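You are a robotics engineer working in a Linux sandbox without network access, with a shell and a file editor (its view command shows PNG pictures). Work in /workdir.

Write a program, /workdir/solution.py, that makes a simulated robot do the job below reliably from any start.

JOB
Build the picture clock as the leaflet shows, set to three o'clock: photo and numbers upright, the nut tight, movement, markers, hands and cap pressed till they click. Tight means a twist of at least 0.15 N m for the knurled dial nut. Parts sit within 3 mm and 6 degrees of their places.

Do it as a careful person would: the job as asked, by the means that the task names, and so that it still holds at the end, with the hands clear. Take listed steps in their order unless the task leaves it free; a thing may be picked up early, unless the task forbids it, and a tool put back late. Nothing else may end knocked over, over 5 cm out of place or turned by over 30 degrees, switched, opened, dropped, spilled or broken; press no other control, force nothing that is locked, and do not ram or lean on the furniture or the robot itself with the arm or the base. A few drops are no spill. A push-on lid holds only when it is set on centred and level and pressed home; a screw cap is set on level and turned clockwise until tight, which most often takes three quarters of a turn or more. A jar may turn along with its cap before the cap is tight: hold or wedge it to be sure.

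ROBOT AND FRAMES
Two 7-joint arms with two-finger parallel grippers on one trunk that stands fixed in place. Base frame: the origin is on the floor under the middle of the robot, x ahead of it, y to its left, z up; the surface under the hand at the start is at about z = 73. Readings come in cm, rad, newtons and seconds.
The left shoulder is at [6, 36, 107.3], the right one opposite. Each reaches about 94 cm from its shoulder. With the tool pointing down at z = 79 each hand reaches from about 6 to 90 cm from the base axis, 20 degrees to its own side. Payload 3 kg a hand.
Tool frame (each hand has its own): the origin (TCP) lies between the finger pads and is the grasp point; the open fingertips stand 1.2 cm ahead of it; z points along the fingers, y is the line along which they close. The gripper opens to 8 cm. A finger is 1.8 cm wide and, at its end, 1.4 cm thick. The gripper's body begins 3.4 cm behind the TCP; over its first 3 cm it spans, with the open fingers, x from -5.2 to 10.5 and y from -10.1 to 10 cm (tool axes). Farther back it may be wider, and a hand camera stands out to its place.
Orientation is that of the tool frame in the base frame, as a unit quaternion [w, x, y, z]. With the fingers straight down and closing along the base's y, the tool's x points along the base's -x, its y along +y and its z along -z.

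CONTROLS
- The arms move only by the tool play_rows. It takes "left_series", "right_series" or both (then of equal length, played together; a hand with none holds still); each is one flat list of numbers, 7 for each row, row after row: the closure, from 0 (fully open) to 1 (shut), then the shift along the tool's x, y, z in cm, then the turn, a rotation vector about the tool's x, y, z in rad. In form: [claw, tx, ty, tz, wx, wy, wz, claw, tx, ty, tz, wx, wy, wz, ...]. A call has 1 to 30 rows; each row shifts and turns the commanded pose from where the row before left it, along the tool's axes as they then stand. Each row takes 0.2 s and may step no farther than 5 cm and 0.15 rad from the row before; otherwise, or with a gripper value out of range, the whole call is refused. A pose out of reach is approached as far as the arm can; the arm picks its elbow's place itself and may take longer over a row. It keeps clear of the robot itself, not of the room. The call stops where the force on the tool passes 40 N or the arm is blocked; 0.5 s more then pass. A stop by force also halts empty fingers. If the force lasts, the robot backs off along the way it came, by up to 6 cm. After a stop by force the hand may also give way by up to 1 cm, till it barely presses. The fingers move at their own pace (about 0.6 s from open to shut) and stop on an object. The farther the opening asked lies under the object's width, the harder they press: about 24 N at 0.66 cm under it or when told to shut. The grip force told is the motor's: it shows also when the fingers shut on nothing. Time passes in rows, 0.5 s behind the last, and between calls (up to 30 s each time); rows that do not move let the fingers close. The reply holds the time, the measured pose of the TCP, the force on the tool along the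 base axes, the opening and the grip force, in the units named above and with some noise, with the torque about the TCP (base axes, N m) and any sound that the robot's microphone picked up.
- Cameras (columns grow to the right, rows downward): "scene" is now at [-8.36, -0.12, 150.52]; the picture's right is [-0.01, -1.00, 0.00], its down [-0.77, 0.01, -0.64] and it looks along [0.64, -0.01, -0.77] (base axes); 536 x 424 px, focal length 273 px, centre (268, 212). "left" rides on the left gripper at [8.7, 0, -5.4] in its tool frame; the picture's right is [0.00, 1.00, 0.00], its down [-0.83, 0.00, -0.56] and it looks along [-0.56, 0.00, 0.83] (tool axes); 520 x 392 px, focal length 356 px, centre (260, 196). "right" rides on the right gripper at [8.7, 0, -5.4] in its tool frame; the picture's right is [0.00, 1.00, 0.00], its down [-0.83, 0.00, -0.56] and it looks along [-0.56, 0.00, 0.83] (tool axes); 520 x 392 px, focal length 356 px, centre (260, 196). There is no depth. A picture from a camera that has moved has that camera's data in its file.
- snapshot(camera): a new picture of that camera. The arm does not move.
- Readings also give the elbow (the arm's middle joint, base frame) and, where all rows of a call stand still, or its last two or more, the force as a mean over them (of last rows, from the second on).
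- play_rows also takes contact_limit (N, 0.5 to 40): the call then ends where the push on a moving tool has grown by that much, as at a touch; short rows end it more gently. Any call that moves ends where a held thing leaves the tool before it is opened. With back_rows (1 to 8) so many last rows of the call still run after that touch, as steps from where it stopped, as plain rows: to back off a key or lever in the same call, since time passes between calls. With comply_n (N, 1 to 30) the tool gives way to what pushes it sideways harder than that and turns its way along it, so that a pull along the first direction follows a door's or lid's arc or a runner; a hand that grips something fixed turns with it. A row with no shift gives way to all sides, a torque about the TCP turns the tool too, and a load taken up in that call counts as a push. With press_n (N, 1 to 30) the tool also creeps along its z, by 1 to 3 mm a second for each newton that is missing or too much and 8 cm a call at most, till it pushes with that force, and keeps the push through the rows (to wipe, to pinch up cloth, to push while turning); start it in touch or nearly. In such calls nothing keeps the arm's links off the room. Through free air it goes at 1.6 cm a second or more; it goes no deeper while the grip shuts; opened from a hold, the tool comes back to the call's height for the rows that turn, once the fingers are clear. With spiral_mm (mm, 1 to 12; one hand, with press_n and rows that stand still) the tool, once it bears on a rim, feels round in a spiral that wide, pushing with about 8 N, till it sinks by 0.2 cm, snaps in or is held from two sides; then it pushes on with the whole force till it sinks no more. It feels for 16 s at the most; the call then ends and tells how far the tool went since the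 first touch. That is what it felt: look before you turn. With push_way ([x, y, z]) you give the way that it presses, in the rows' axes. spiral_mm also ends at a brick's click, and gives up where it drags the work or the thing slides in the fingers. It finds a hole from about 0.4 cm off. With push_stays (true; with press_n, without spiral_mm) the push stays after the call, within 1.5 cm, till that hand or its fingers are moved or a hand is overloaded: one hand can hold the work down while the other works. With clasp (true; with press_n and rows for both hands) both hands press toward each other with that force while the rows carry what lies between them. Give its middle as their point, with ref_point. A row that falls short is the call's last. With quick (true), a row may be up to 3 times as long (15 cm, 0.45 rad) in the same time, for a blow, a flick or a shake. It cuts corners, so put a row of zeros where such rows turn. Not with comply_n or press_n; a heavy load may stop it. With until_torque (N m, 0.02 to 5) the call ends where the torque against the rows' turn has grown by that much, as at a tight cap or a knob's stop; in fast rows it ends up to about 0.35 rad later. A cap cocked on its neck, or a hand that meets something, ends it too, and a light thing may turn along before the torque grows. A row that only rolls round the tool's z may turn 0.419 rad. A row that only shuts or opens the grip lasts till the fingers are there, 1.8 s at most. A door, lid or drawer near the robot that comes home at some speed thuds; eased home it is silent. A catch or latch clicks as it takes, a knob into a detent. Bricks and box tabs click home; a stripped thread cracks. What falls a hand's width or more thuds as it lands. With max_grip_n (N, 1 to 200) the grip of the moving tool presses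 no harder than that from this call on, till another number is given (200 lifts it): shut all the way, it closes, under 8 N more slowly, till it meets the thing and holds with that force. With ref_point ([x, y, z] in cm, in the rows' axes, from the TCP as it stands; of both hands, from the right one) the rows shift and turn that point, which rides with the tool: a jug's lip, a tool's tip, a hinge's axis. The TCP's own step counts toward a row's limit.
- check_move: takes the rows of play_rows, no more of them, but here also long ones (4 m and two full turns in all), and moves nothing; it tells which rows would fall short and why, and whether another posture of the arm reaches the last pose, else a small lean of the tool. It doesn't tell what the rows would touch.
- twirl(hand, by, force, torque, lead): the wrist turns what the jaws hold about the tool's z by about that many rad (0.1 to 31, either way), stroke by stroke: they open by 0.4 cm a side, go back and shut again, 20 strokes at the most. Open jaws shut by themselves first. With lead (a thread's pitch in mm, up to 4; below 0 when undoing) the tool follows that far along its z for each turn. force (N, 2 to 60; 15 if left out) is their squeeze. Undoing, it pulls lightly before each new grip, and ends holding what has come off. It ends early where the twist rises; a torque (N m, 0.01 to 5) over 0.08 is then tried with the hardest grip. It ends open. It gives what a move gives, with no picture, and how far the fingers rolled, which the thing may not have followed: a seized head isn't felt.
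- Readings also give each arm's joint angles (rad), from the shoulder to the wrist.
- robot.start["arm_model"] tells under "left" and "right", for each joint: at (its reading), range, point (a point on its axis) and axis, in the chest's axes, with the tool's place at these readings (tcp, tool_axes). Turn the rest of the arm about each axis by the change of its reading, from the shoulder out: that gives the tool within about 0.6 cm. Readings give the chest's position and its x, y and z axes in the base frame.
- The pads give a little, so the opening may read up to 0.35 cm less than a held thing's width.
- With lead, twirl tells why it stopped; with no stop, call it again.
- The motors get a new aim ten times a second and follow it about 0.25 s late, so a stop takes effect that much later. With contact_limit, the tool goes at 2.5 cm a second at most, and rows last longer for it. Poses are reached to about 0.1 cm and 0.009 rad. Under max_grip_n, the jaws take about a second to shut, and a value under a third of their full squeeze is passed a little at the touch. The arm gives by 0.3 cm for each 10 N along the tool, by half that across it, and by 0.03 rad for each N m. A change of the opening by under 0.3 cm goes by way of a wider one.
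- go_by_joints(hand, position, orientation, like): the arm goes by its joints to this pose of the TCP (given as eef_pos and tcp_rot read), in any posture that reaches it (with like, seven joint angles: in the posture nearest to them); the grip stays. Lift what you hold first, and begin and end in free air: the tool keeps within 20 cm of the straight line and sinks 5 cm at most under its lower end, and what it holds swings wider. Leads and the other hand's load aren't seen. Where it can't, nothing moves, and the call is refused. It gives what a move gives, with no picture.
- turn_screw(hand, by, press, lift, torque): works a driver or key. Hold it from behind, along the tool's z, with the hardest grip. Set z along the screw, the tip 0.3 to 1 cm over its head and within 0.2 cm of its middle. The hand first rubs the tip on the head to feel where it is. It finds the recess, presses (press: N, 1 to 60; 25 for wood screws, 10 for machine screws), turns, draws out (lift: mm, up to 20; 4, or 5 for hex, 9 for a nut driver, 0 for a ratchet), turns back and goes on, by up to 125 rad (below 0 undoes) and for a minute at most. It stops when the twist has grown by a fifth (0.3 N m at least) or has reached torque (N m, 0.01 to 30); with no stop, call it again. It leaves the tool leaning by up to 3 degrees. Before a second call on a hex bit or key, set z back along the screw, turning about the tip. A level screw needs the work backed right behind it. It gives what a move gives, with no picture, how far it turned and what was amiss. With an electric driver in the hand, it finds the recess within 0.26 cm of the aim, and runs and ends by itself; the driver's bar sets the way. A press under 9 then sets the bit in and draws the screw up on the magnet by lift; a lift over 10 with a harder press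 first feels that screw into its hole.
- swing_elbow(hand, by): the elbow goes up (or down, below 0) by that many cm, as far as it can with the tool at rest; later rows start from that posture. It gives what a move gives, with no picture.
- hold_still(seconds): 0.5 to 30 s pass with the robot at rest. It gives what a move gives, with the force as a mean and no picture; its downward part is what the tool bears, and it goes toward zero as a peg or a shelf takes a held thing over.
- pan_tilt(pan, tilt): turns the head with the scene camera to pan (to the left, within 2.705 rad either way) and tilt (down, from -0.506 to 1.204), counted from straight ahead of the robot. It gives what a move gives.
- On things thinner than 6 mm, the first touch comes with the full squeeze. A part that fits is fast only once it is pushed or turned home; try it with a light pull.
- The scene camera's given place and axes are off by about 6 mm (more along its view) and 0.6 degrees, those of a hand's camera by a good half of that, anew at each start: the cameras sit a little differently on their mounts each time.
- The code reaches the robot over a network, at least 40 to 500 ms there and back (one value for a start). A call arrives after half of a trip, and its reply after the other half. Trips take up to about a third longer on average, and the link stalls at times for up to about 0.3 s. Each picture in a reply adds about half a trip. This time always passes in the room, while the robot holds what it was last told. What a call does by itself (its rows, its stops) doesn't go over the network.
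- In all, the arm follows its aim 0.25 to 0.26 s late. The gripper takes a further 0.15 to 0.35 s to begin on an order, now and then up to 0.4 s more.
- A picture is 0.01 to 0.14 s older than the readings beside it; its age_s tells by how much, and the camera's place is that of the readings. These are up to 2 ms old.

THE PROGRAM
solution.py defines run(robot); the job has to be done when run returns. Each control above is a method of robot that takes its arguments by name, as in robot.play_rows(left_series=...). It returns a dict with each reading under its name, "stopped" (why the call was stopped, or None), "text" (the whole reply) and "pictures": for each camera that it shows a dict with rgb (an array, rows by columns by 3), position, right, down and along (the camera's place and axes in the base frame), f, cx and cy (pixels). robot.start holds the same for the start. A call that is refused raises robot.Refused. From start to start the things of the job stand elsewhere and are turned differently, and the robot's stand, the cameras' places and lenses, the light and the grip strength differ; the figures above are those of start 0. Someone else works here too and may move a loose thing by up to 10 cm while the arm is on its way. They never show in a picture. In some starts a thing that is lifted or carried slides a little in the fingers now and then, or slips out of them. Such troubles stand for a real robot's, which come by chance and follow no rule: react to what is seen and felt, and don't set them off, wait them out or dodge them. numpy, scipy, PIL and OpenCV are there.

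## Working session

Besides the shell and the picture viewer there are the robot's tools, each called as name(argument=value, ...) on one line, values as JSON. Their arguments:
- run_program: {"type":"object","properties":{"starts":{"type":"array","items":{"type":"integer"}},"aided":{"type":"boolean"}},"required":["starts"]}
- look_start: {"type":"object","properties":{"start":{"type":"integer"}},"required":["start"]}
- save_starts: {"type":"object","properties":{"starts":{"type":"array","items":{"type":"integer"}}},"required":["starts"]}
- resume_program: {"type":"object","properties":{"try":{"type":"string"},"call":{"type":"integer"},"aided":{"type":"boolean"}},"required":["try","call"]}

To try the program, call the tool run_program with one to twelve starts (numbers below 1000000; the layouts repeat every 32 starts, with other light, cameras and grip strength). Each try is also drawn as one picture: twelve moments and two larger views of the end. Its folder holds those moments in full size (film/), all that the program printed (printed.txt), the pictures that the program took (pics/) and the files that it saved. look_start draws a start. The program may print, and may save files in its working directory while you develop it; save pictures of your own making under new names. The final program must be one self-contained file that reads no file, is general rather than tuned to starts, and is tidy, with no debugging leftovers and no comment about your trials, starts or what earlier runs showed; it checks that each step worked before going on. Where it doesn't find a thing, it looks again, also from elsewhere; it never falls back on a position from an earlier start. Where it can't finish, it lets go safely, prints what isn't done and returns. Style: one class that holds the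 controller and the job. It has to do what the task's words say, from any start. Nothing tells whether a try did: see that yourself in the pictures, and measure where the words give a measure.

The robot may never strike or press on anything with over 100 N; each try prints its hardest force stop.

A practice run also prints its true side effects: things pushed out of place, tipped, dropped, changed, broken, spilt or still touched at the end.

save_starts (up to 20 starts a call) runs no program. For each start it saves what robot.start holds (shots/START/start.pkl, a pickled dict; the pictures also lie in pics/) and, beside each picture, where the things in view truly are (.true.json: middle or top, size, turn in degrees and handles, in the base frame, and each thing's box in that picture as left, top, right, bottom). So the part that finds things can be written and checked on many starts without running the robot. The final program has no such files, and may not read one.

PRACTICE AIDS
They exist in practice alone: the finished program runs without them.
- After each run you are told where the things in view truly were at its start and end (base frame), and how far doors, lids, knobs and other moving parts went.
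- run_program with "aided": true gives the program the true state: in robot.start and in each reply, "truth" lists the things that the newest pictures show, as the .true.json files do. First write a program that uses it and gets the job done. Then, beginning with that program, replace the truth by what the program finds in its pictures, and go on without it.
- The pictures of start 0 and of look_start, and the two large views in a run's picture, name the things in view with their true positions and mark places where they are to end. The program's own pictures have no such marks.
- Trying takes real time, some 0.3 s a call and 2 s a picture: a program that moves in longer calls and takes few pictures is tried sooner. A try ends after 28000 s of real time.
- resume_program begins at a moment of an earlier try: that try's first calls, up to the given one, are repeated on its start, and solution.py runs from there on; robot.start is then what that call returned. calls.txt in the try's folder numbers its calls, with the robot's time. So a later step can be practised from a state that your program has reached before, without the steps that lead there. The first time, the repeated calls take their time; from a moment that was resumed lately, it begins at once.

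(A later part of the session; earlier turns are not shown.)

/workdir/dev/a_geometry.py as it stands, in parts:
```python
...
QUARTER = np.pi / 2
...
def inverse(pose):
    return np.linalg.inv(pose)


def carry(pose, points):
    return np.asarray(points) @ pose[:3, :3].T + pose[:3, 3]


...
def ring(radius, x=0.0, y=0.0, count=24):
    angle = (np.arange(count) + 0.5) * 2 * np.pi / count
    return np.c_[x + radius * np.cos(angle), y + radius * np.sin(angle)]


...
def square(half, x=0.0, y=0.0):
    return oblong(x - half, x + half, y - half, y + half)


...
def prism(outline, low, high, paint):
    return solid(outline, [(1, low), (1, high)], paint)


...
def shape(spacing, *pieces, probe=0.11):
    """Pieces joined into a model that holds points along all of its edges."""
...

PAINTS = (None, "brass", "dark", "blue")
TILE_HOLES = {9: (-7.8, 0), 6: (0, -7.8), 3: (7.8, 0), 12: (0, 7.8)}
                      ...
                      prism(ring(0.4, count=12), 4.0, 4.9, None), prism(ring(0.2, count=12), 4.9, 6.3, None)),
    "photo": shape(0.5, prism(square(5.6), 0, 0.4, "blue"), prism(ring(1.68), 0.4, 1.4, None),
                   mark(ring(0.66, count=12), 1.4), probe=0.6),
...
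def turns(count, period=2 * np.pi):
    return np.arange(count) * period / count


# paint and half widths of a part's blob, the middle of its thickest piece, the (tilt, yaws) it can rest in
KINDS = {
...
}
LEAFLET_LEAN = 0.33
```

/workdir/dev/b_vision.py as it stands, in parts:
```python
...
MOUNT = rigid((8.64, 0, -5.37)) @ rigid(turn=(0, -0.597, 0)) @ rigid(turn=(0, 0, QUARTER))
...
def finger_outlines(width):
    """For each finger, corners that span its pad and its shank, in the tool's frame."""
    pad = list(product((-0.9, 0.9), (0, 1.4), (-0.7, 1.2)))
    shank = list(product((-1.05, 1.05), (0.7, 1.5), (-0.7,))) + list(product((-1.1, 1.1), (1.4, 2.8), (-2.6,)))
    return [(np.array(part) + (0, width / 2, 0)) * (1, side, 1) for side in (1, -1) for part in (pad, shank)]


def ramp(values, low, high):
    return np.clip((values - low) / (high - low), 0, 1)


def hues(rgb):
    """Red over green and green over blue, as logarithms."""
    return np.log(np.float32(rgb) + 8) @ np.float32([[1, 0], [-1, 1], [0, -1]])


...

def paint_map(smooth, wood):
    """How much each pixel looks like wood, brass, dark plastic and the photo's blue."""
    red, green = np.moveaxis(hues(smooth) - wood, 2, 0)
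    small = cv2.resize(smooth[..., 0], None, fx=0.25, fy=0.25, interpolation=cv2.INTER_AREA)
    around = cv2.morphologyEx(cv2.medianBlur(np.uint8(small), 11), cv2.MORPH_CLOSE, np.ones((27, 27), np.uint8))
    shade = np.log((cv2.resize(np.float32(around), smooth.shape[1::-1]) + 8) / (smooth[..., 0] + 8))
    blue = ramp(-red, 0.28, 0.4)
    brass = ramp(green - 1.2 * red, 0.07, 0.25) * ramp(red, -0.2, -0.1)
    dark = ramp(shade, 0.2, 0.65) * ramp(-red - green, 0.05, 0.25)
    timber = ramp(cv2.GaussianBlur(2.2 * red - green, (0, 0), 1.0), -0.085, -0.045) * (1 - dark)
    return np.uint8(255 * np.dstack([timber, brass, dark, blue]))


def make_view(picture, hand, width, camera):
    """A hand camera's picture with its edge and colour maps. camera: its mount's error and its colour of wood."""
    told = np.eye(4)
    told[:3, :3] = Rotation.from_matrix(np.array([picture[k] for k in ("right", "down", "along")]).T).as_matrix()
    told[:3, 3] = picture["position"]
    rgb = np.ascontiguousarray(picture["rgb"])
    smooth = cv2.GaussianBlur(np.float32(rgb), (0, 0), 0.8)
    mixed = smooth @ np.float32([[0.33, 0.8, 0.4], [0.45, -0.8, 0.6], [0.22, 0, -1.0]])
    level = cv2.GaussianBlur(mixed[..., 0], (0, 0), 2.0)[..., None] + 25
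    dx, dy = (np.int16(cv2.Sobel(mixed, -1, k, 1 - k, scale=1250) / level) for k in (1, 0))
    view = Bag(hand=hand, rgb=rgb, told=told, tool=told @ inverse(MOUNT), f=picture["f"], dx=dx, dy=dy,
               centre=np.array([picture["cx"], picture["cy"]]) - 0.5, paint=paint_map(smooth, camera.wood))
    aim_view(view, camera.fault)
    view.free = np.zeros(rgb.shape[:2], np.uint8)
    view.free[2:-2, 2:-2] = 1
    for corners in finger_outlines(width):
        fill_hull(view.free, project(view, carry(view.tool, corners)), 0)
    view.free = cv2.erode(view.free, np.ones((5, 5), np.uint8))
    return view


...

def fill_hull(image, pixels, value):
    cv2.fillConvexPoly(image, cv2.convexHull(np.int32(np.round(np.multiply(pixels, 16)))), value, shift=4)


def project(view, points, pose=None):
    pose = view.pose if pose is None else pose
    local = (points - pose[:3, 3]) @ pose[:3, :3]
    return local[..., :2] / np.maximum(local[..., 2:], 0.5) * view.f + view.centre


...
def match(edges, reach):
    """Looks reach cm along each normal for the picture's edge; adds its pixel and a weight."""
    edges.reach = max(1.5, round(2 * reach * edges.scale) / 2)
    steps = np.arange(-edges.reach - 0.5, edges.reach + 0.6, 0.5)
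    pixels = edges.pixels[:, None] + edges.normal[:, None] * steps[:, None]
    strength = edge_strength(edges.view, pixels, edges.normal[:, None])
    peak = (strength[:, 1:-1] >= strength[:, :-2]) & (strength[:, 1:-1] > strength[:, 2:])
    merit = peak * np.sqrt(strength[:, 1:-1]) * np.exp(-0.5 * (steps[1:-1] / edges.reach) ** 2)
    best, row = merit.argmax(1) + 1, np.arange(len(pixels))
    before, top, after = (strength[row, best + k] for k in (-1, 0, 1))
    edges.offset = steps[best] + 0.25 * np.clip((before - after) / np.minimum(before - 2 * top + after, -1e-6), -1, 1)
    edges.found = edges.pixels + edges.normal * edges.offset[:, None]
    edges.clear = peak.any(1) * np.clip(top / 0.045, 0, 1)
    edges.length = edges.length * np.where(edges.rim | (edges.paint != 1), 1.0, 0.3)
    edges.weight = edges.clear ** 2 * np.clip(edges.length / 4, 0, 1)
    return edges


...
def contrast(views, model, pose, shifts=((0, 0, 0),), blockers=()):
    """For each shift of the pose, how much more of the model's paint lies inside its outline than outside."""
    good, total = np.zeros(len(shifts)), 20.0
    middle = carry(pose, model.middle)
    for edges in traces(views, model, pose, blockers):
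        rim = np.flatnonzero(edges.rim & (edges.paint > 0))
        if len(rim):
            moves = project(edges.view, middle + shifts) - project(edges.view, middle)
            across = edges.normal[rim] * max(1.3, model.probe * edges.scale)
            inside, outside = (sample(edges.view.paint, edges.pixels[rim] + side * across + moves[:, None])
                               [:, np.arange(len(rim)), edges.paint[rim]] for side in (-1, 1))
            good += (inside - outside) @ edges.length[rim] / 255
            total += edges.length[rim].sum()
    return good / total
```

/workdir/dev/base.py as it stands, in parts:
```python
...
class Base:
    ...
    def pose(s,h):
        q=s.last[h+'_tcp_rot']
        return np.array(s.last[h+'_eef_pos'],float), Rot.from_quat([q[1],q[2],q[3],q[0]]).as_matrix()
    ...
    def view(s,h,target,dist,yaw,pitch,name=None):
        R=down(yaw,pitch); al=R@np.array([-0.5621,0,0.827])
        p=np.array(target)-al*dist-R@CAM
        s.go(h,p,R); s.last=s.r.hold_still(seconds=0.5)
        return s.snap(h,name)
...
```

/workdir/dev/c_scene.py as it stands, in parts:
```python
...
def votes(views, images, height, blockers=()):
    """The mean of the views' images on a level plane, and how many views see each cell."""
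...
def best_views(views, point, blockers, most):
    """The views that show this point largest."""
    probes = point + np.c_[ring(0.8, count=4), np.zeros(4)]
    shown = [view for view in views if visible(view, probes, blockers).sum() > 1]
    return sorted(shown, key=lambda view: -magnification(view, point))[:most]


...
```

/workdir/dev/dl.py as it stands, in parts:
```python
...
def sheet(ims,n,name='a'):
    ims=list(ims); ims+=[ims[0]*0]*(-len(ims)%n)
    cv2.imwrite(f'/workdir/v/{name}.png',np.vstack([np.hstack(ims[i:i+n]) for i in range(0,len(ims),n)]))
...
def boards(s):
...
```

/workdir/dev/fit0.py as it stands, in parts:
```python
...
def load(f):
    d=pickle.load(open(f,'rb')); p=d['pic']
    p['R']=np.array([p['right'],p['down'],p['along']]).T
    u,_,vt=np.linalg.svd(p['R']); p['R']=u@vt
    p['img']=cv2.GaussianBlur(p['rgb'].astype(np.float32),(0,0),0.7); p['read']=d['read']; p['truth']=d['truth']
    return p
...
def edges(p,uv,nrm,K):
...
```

```bash
cd /workdir; cat dev/q6.py dev/q7.py; cat solution.py; cat dev/base3.py; ls shots | head -50; ls start0/pics pics | head -30
```

```text
exec(open('/workdir/dev/dl.py').read())
np.set_printoptions(legacy='1.25')
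for s in list(map(int,sys.argv[1:])) or STARTS:
    V,T,cams,case,rack=boards(s); t0=time.time(); B=[(SHAPES['case'],case),(SHAPES['rack'],rack)]
    P=find_parts(V,B,socks(case,rack)); print(s,round(time.time()-t0)); judge(P,T)
    pickle.dump(P,open(f'/workdir/v/p{s}.pkl','wb'))
exec(open('/workdir/dev/dl.py').read())
ims=[]
for s in map(int,sys.argv[1:]):
    V,T,cams,case,rack=boards(s); t0=time.time(); B=[(SHAPES['case'],case),(SHAPES['rack'],rack)]
    floors=relief(B); images=[np.ascontiguousarray(v.paint[...,1:]) for v in V]
    best=np.zeros(CELLS+(3,),np.float32)
    for floor in np.unique(floors):
        near=(distance_to(floors==floor)<.6)[...,None]
        for h in(.4,1.25): best=np.maximum(best,near*votes(V,images,floor+h,B)[0])
    S=find_spots(V,floors,B); print(len(S),time.time()-t0,np.unique(floors))
    im=np.uint8(255*best[...,::-1]).copy()
    for p,pl,w in S: cv2.circle(im,tuple(map(int,map_pixels(pl))),1,(255,255,255),-1)
    H,c=find_obstacles(V,B,[]); print(time.time()-t0)
    ims+=[im[::-1,::-1],heat(H,0,14)]
sheet(ims,2)
import numpy as np, cv2, pickle, json
from scipy.spatial.transform import Rotation as Rot

def down(yaw, pitch=0.0):
    """tool axes, fingers down; yaw 0: closing along base y, camera on the robot's side"""
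    return Rot.from_euler('z', yaw).as_matrix() @ Rot.from_euler('y', -pitch).as_matrix() @ np.diag([-1.0, 1.0, -1.0])
CAM=np.array([8.7,0,-5.4])
class Base:
    def __init__(s, robot):
        s.r=robot; s.last=robot.start; s.claw={'left':0.0,'right':0.0}; s.n=0
        s.cmd={h:s.pose(h) for h in s.claw}
    def pose(s,h):
        q=s.last[h+'_tcp_rot']
        return np.array(s.last[h+'_eef_pos'],float), Rot.from_quat([q[1],q[2],q[3],q[0]]).as_matrix()
    def rows(s,h,p,R,step=4.0,turn=0.13,start=None):
        p0,R0=start or s.pose(h)
        rv=Rot.from_matrix(R0.T@R).as_rotvec()
        n=int(max(1,np.ceil(np.linalg.norm(p-p0)/step),np.ceil(np.linalg.norm(rv)/turn)))
        out=[];Rc=R0
        for i in range(n):
            out.append([s.claw[h],*(Rc.T@(p-p0)/n),*(rv/n)])
            Rc=Rc@Rot.from_rotvec(rv/n).as_matrix()
        return out
    def play(s,h,rows,**k):
        for i in range(0,len(rows),30):
            s.last=s.r.play_rows(**{h+'_series':[float(x) for r in rows[i:i+30] for x in r]},**k)
            if s.last['stopped']: break
        return s.last
    def go(s,h,p,R=None,step=4.0,turn=0.13,**k):
        if R is None: R=s.pose(h)[1]
        p=np.array(p,float)
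        r=s.play(h,s.rows(h,p,R,step,turn),**k)
        q,Q=s.pose(h)
        print('go',h,np.round(p,2),'err',np.round(q-p,2),round(float(Rot.from_matrix(Q.T@R).magnitude()),4),'F',r[h+'_contact_force'],r['stopped'],'t',r['t'],list(r['pictures']))
        return r
    def snap(s,c,name=None):
        r=s.r.snapshot(camera=c); s.last={**s.last,**r}
        p=r['pictures'][c]; s.n+=1
        name=name or f's{s.n:03d}'
        pickle.dump({'pic':p,'truth':r.get('truth'),'read':{k:v for k,v in r.items() if k!='pictures'}},open(name+'.pkl','wb'))
        cv2.imwrite(name+'.png',p['rgb'][...,::-1])
        return p
    def view(s,h,target,dist,yaw,pitch,name=None):
        R=down(yaw,pitch); al=R@np.array([-0.5621,0,0.827])
        p=np.array(target)-al*dist-R@CAM
        s.go(h,p,R); s.last=s.r.hold_still(seconds=0.5)
        return s.snap(h,name)
    def up(s,h,z=92):
        p,R=s.pose(h); p[2]=max(p[2],z); s.go(h,p,R)
class B2(Base):
    def go(s,h,p,R=None,step=4.0,turn=0.13,tag='',**k):
        if R is None: R=s.cmd[h][1]
        p=np.array(p,float)
        r=s.play(h,s.rows(h,p,R,step,turn,s.cmd[h]),**k)
        s.cmd[h]=(p,R) if not r['stopped'] else (s.pose(h)[0],R)
        if tag or r['stopped']: s.show(h,tag,p)
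        return r
    def show(s,h,tag,p=None):
        r=s.last; q,Q=s.pose(h)
        known=('t:','left','right','chest','head')
        extra=[l for l in r['text'].split('\n') if not l.startswith(known)]
        print(tag,np.round(q,2),'' if p is None else np.round(q-p,2),'F',r[h+'_contact_force'],'T',r[h+'_wrist_torque'],'w',r[h+'_width'],r[h+'_grasp_force'],'t',r['t'],extra)
    def grip(s,h,w,**k):
        s.claw[h]=float(np.clip(1-w/8,0,1)); s.play(h,[[s.claw[h]]+[0]*6],**k); s.show(h,'grip')
    def still(s,h,n,tag,**k):
        s.play(h,[[s.claw[h]]+[0]*6]*n,**k); s.show(h,tag); s.cmd[h]=s.pose(h)
    def truth(s,h,name,near=None):
        r=s.r.snapshot(camera=h); L=[t for t in r['truth'] if name in t['name']]
        if near is not None: L.sort(key=lambda t:np.hypot(*(np.array(t['centre'][:2])-near[:2])))
        print('  truth',*[L[0][k] for k in ('name','centre','yaw','tilt','foot_top_z')]); return L[0]
C0=np.array([66.635,-3.575]); CY=1.6994
def cpt(u,v,z): return np.r_[C0+Rot.from_euler('z',CY).as_matrix()[:2,:2]@[u,v],z]
def wrap(a,per=2*np.pi): return (a+per/2)%per-per/2
def run(robot):
    b=B2(robot); out=[]; el=[]
    def both(T):
        n=max(len(b.rows(h,*T[h],4.5,.14)) for h in T); S={}
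        for h,(p,R) in T.items():
            p0,R0=b.pose(h); rv=Rot.from_matrix(R0.T@R).as_rotvec()/n; S[h+'_series']=[]
            for i in range(n):
                S[h+'_series']+=[0.0,*map(float,(R0@Rot.from_rotvec(rv*i).as_matrix()).T@(p-p0)/n),*map(float,rv)]
            S[h+'_series']+=[0.0]*7
        b.last=robot.play_rows(**S)
        if b.last['stopped']: print(b.last['stopped'])
        el.append([b.last['right_elbow'][1],max(np.abs(b.pose(h)[0]-T[h][0]).max() for h in T)])
    def shot(h,tag):
        r=robot.snapshot(camera=h); out.append(dict(tag=tag,hand=h,pic=r['pictures'][h],truth=r.get('truth'),read={k:v for k,v in b.last.items() if k not in('pictures','truth')}))
    def cam(x,y,z,yaw,pitch):
        R=down(yaw,pitch); return np.array([x,y,z])-R@CAM,R
    for x,yaw,pitch,ys in [(58,-.7,-.05,(-28,-18,-8,2)),(58,.7,-.05,(-2,-12,-22,-32)),(36,0,-.2,(-32,-21,-10,1))]:
        for y in ys:
            both({'right':cam(x,y,105,yaw or min(0,y/64),pitch),'left':cam(x,y+42,105,yaw,pitch)})
            shot('right','survey'); shot('left','survey')
    print(b.last['t'],np.min(el,0),np.max(el,0))
    pickle.dump(out,open('survey.pkl','wb'))
class B3(B2):
    def show(s,h,tag,p=None):
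        r=s.last; q,Q=s.pose(h)
        known=('t:','left','right','chest','head','stops so')
        extra=[l[:110] for l in r['text'].split('\n') if not l.startswith(known)]
        rv=Rot.from_matrix(Q@s.cmd[h][1].T).as_rotvec()
        print(tag,np.round(q,2),'' if p is None else np.round(q-p,2),'rv',np.round(rv,3),'F',r[h+'_contact_force'],'T',r[h+'_wrist_torque'],'w',r[h+'_width'],r[h+'_grasp_force'],'t',r['t'],extra)
    def trim(s,h,p,R=None,tag='',n=2):
        p=np.array(p,float); R=s.cmd[h][1] if R is None else R
        s.go(h,p,R,step=3)
        for i in range(n):
            q,Q=s.pose(h); e=p-q; rv=Rot.from_matrix(R@Q.T).as_rotvec()
            if np.abs(e).max()<.04 and np.abs(rv).max()<.003: break
            s.go(h,s.cmd[h][0]+e,Rot.from_rotvec(rv).as_matrix()@s.cmd[h][1])
        if tag: s.show(h,tag,p)
    def dz(s,h,d,**k): s.go(h,s.cmd[h][0]+[0,0,d],**k)
    def sync(s,h): s.cmd[h]=s.pose(h)
    def pick(s,h,name,near,g,w,z,off=(0,0),close=0):
        s.go(h,[*near,88],down(g)); s.grip(h,w); p=np.array(near,float); zz=88
        for i in range(6):
            t=s.truth(h,name,p); yw=np.radians(t['yaw'])
            q=np.array(t['centre'][:2])+Rot.from_euler('z',yw).as_matrix()[:2,:2]@off
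            if np.hypot(*(q-p))<.3 and zz<z+6: break
            if np.hypot(*(q-p))>2: s.go(h,[*p,88],down(g)); s.go(h,[*q,88],down(g)); zz=88
            else: zz=z+5; s.trim(h,[*q,zz],down(g))
            p=q
        s.dz(h,-4,step=1.5); s.dz(h,z-s.pose(h)[0][2],step=.3,contact_limit=5,tag='at'); s.grip(h,close)
        if s.last[h+'_width']<.5: s.dz(h,10); return s.pick(h,name,near,g,w,z,off)
        s.dz(h,85-z)
        return yw
0
1
10
11
12
13
14
15
16
17
18
19
2
20
21
22
23
24
25
26
27
28
29
3
30
31
4
5
6
7
8
9
pics:

start0/pics:
000_left.json
000_left.png
000_right.json
000_right.png
000_scene.json
000_scene.png
```

View /workdir/start0/pics/000_scene.png

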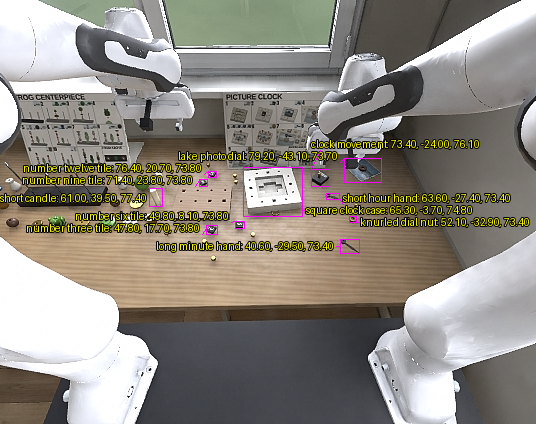

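```bash
cd /workdir; cat > dev/q8.py <<'E'
exec(open('/workdir/dev/dl.py').read())
ims=[]
for s,i in [(58,0),(42,0),(43,2),(58,11)]:
    V,T,cams,case,rack=boards(s)
    v=V[i]; ims+=[v.rgb[...,::-1], np.ascontiguousarray(v.paint[...,[3,1,2]])]
sheet(ims,4)
E
timeout 200 python3 dev/q8.py
```

```text
(no output)
```

View /workdir/v/a.png

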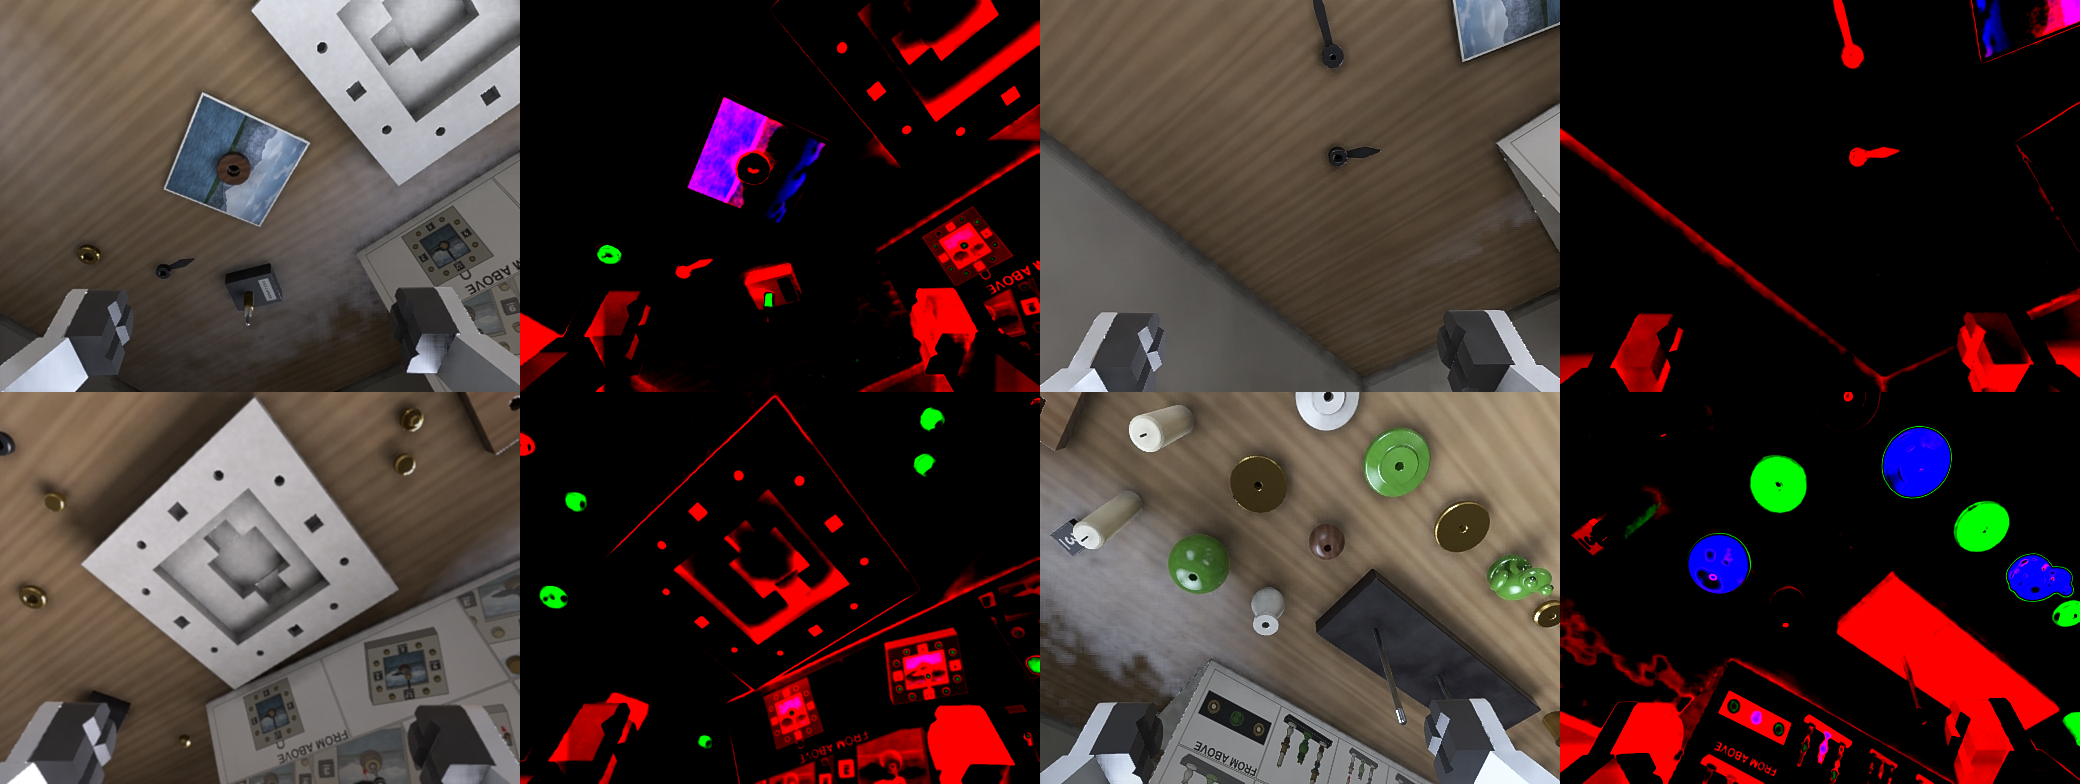

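```bash
cd /workdir; cat > dev/q9.py <<'E'
exec(open('/workdir/dev/dl.py').read())
def pm(smooth,wood):
    red, green = np.moveaxis(hues(smooth) - wood, 2, 0)
    woody = ramp(cv2.GaussianBlur(2.2 * red - green, (0, 0), 1.0), -0.085, -0.045)
    small = cv2.resize(smooth[..., 0], None, fx=0.25, fy=0.25, interpolation=cv2.INTER_AREA)
    around = cv2.morphologyEx(cv2.medianBlur(np.uint8(small), 11), cv2.MORPH_CLOSE, np.ones((27, 27), np.uint8))
    lvl=np.percentile(smooth[...,0][woody>.9],80)
    around=np.minimum(around,lvl)
    shade = np.log((cv2.resize(np.float32(around), smooth.shape[1::-1]) + 8) / (smooth[..., 0] + 8))
    blue = ramp(-red, 0.28, 0.4)*ramp(-green,0.1,0.25)
    brass = ramp(green - 1.2 * red, 0.07, 0.25) * ramp(red, -0.2, -0.1)
    dark = ramp(shade, 0.2, 0.65) * ramp(-red - green, 0.05, 0.25)*(1-blue)
    return np.uint8(255 * np.dstack([1-woody*(1-dark), brass, dark, blue]))
paint_map=pm
ims=[]
for s in map(int,sys.argv[1:]):
    V,T,cams,case,rack=boards(s); B=[(SHAPES['case'],case),(SHAPES['rack'],rack)]
    m,c=votes(V,[v.paint for v in V],0.8,B)
    ims+=[np.uint8(255*m[::-1,::-1][...,[3,1,2]]),np.uint8(255*m[::-1,::-1][...,[0,0,0]])]
sheet(ims,2)
E
timeout 300 python3 dev/q9.py 58 42 43 49
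```

```text
(no output)
```

View /workdir/v/a.png

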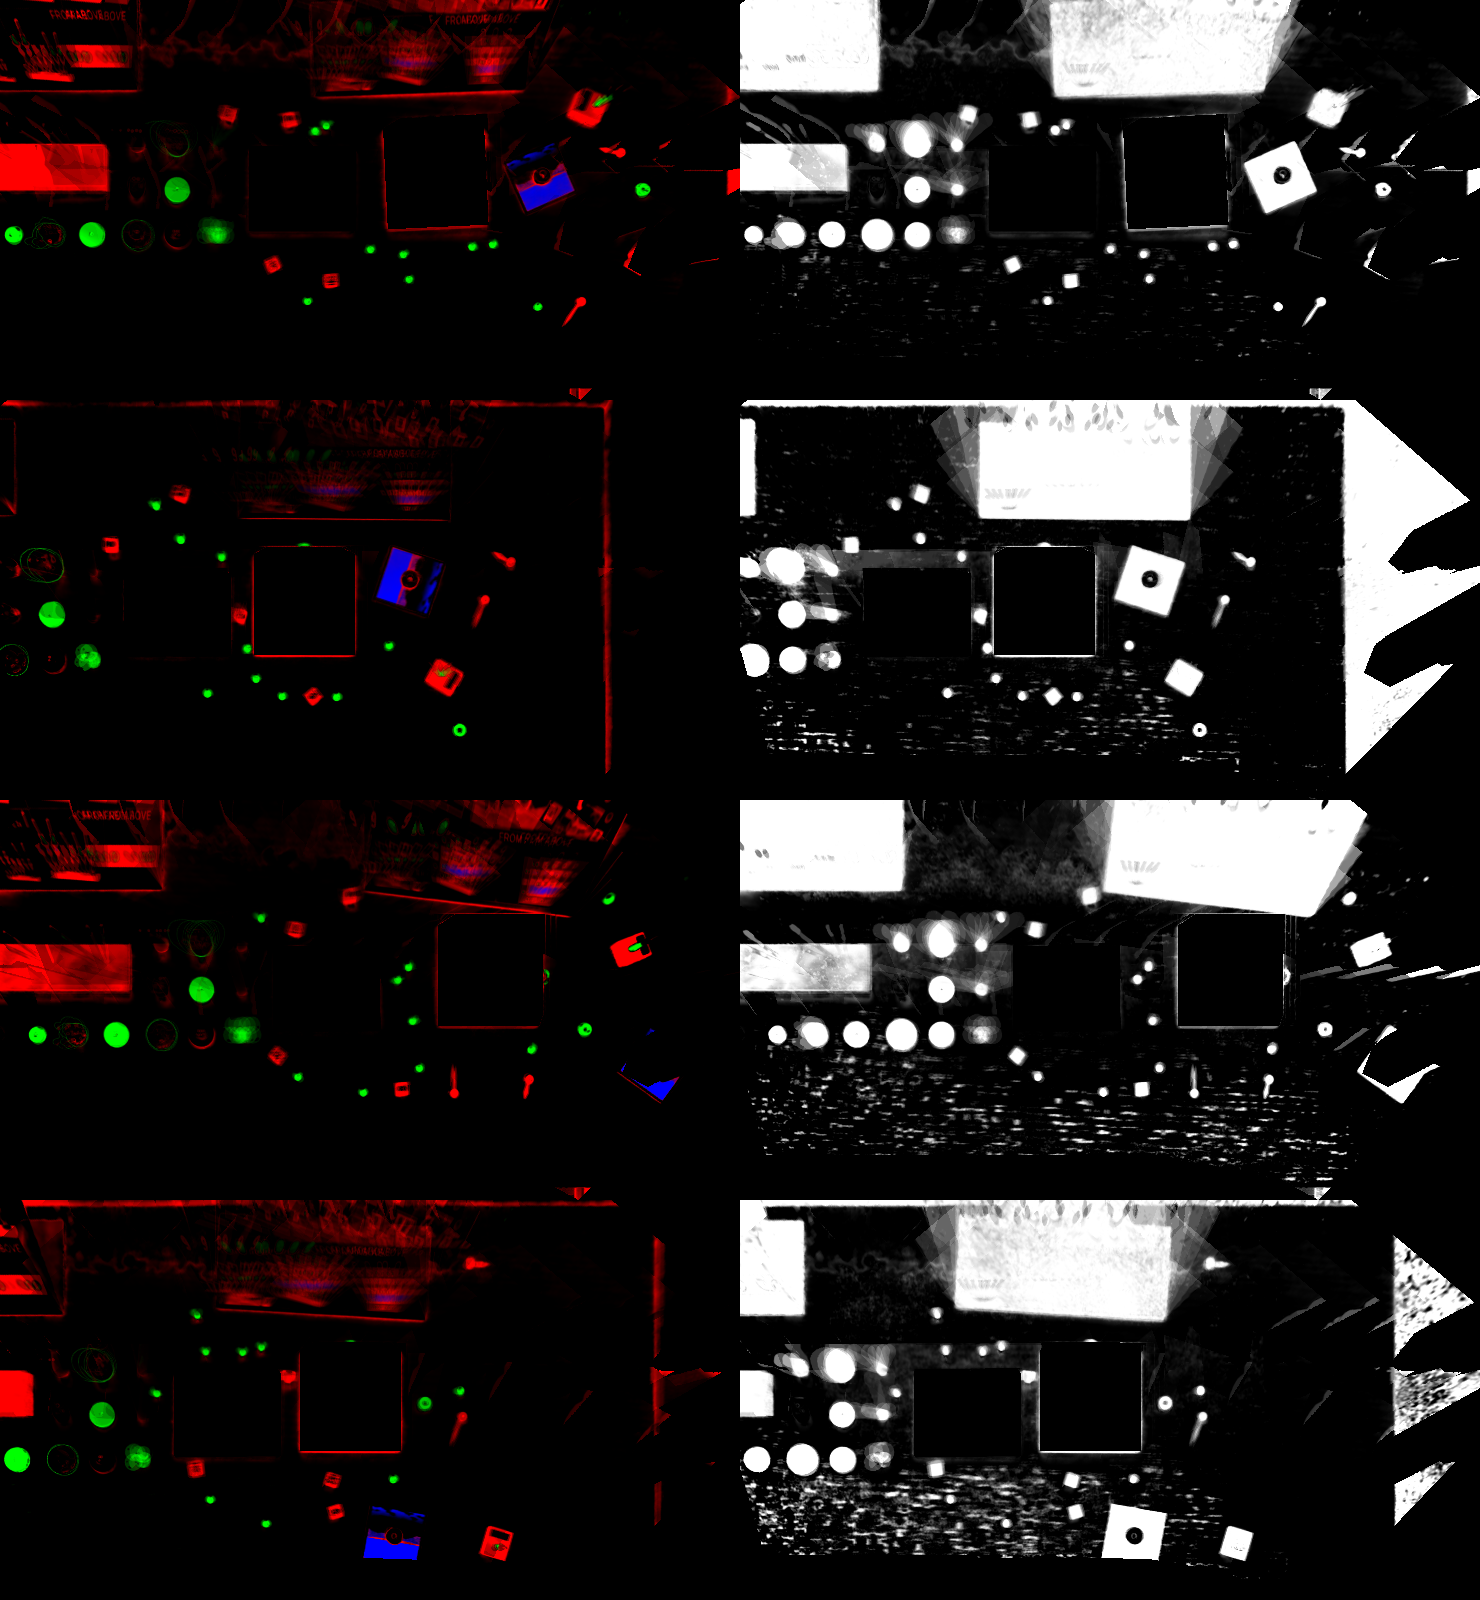

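```bash
cd /workdir; python3 - <<'E'
import re
s=open('dev/a_geometry.py').read()
s=s.replace('PAINTS = (None, "brass", "dark", "blue")','PAINTS = ("no wood", "brass", "dark", "blue", None)')
s=s.replace('"photo": shape(0.5, prism(square(5.6), 0, 0.4, "blue")','"photo": shape(0.5, prism(square(5.6), 0, 0.4, "no wood")')
a=s.index('# paint and half widths'); b=s.index('LEAFLET_LEAN')
s=s[:a]+'''def traits(paint, widths, hub, rests, roam=0.5, twins=()):
    """How to know a part: the paint and half widths of its blob, the middle of its thickest piece, the
    (tilt, yaws) it can rest in, how far the blob may lie from that middle, and turns that look alike."""
    return Bag(paint=paint, widths=widths, hub=np.array(hub, float), rests=rests, roam=roam, twins=twins)


KINDS = {
    "movement": traits("dark", (1.0, 4), (0, -0.7, 0.8), [(0, turns(12, np.pi))], 1.5, (QUARTER, np.pi, QUARTER)),
    "photo": traits("blue", (1.0, 7), (0, 0, 0.4), [(0, turns(12, QUARTER))], 5.0),
    "nut": traits("brass", (0.3, 1.9), (0, 0, 0.4), [(0, [0]), (QUARTER, turns(6, np.pi))]),
    "tile": traits("dark", (0.4, 2.3), (0, 0, 1.25), [
        (0, turns(6, QUARTER)), (np.pi, turns(6, QUARTER)), (0.85, turns(16)), (QUARTER, turns(16))]),
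    "stud": traits("brass", (0.3, 1.5), (0, 0, 1.25), [(0, [0]), (np.pi, [0]), (1.1, turns(12)), (QUARTER, turns(12))]),
    "hour": traits("dark", (0.5, 1.5), (0, 0, 0.4), [(0, turns(24))]),
    "minute": traits("dark", (0.5, 1.5), (0, 0, 0.4), [(0, turns(36))]),
    "cap": traits("brass", (0.3, 1.5), (0, 0, 0.5), [(0, [0]), (np.pi, [0]), (QUARTER, turns(8))]),
}
'''+s[b:]
open('dev/a_geometry.py','w').write(s)

s=open('dev/b_vision.py').read()
a=s.index('def paint_map'); b=s.index('def make_view')
s=s[:a]+'''def paint_map(smooth, wood):
    """How much each pixel looks like each of the PAINTS."""
    red, green = np.moveaxis(hues(smooth) - wood, 2, 0)
    timber = ramp(cv2.GaussianBlur(2.2 * red - green, (0, 0), 1.0), -0.085, -0.045)
    small = cv2.resize(smooth[..., 0], None, fx=0.25, fy=0.25, interpolation=cv2.INTER_AREA)
    around = cv2.morphologyEx(cv2.medianBlur(np.uint8(small), 11), cv2.MORPH_CLOSE, np.ones((27, 27), np.uint8))
    if timber.mean() > 0.15:
        around = np.minimum(around, np.percentile(smooth[..., 0][timber > 0.5], 80))
    shade = np.log((cv2.resize(np.float32(around), smooth.shape[1::-1]) + 8) / (smooth[..., 0] + 8))
    blue = ramp(-red, 0.28, 0.4) * ramp(-green, 0.1, 0.25)
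    brass = ramp(green - 1.2 * red, 0.07, 0.25) * ramp(red, -0.2, -0.1)
    dark = ramp(shade, 0.2, 0.65) * ramp(-red - green, 0.05, 0.25) * (1 - blue)
    return np.uint8(255 * np.dstack([1 - timber * (1 - dark), brass, dark, blue]))


'''+s[b:]
a=s.index('    view = Bag(hand=hand'); b=s.index('def fill_hull')
s=s[:a]+'''    view = Bag(hand=hand, width=width, rgb=rgb, told=told, tool=told @ inverse(MOUNT), f=picture["f"], dx=dx, dy=dy,
               centre=np.array([picture["cx"], picture["cy"]]) - 0.5, paint=paint_map(smooth, camera.wood))
    aim_view(view, camera.fault)
    return view


def aim_view(view, fault):
    """Sets the camera's true pose and marks the pixels that the fingers leave free."""
    view.pose = view.told @ fault
    view.eye = view.pose[:3, 3]
    free = np.zeros(view.rgb.shape[:2], np.uint8)
    free[2:-2, 2:-2] = 1
    for corners in finger_outlines(view.width):
        fill_hull(free, project(view, carry(view.tool, corners)), 0)
    view.free = cv2.erode(free, np.ones((5, 5), np.uint8))


'''+s[b:]
s=s.replace('edges.rim & (edges.paint > 0)','edges.rim & (edges.paint < PAINTS.index(None))')
s=s.replace('(edges.paint != 1)','(edges.paint != PAINTS.index("brass"))')
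open('dev/b_vision.py','w').write(s)
E
python3 - <<'E'
import json,glob
seen={}
for f in glob.glob('/workdir/shots/*/pics/*.true.json'):
    J=json.load(open(f))
    for t in (J if isinstance(J,list) else J.get('things',[])):
        seen.setdefault(t['name'],t)
for k,t in seen.items(): print(k,t.get('size'),t.get('centre') or t.get('top'))
E
```

```text
square clock case [20.0, 22.6, 3.6] [70.4, -17.1, 74.8]
lake photo dial [11.2, 11.2, 1.4] [83.6, -53.0, 73.7]
clock movement [5.0, 5.8, 6.3] [55.3, -34.9, 76.1]
knurled dial nut [2.6, 2.6, 0.8] [62.5, -32.2, 73.4]
number twelve tile [2.6, 2.6, 1.7] [63.1, 20.3, 73.8]
number three tile [2.6, 2.6, 1.7] [45.8, 16.7, 73.8]
number nine tile [2.6, 2.6, 1.7] [53.5, -8.2, 73.8]
round hour stud [1.6, 1.6, 1.7] [82.1, 2.3, 73.8]
short hour hand [5.1, 1.8, 0.8] [68.6, -46.2, 73.4]
long minute hand [1.8, 7.1, 0.8] [76.5, -40.3, 73.4]
short candle [2.2, 2.2, 8.8] [66.0, 24.5, 77.4]
marker rack [21.2, 16.4, 1.6] [66.0, 7.5, 73.8]
number six tile [2.6, 2.6, 1.7] [47.4, 18.6, 73.8]
domed center cap [1.6, 1.6, 1.2] [79.1, -17.3, 73.6]
```

```bash
cd /workdir; cat > dev/q8.py <<'E'
exec(open('/workdir/dev/dl.py').read())
ims=[]
for s in [43,58,32,33,35,41]:
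    V,T,cams,case,rack=boards(s); B=[(SHAPES['case'],case),(SHAPES['rack'],rack)]
    p=carry(case,[0,11.5,0.5])
    for v in best_views(V,p,B,2):
        im=cv2.resize(v.rgb[...,::-1],None,fx=4,fy=4,interpolation=cv2.INTER_CUBIC)
        for q in carry(case,np.c_[ring(1.3,0,11.3,12),np.full(12,.3)]):
            u=(project(v,q)+.5)*4-.5; cv2.circle(im,(int(u[0]),int(u[1])),1,(0,0,255),-1)
        ims.append(cv2.getRectSubPix(im,(300,300),tuple(map(float,project(v,p)*4))))
sheet(ims,5)
E
timeout 200 python3 dev/q8.py
```

```text
(no output)
```

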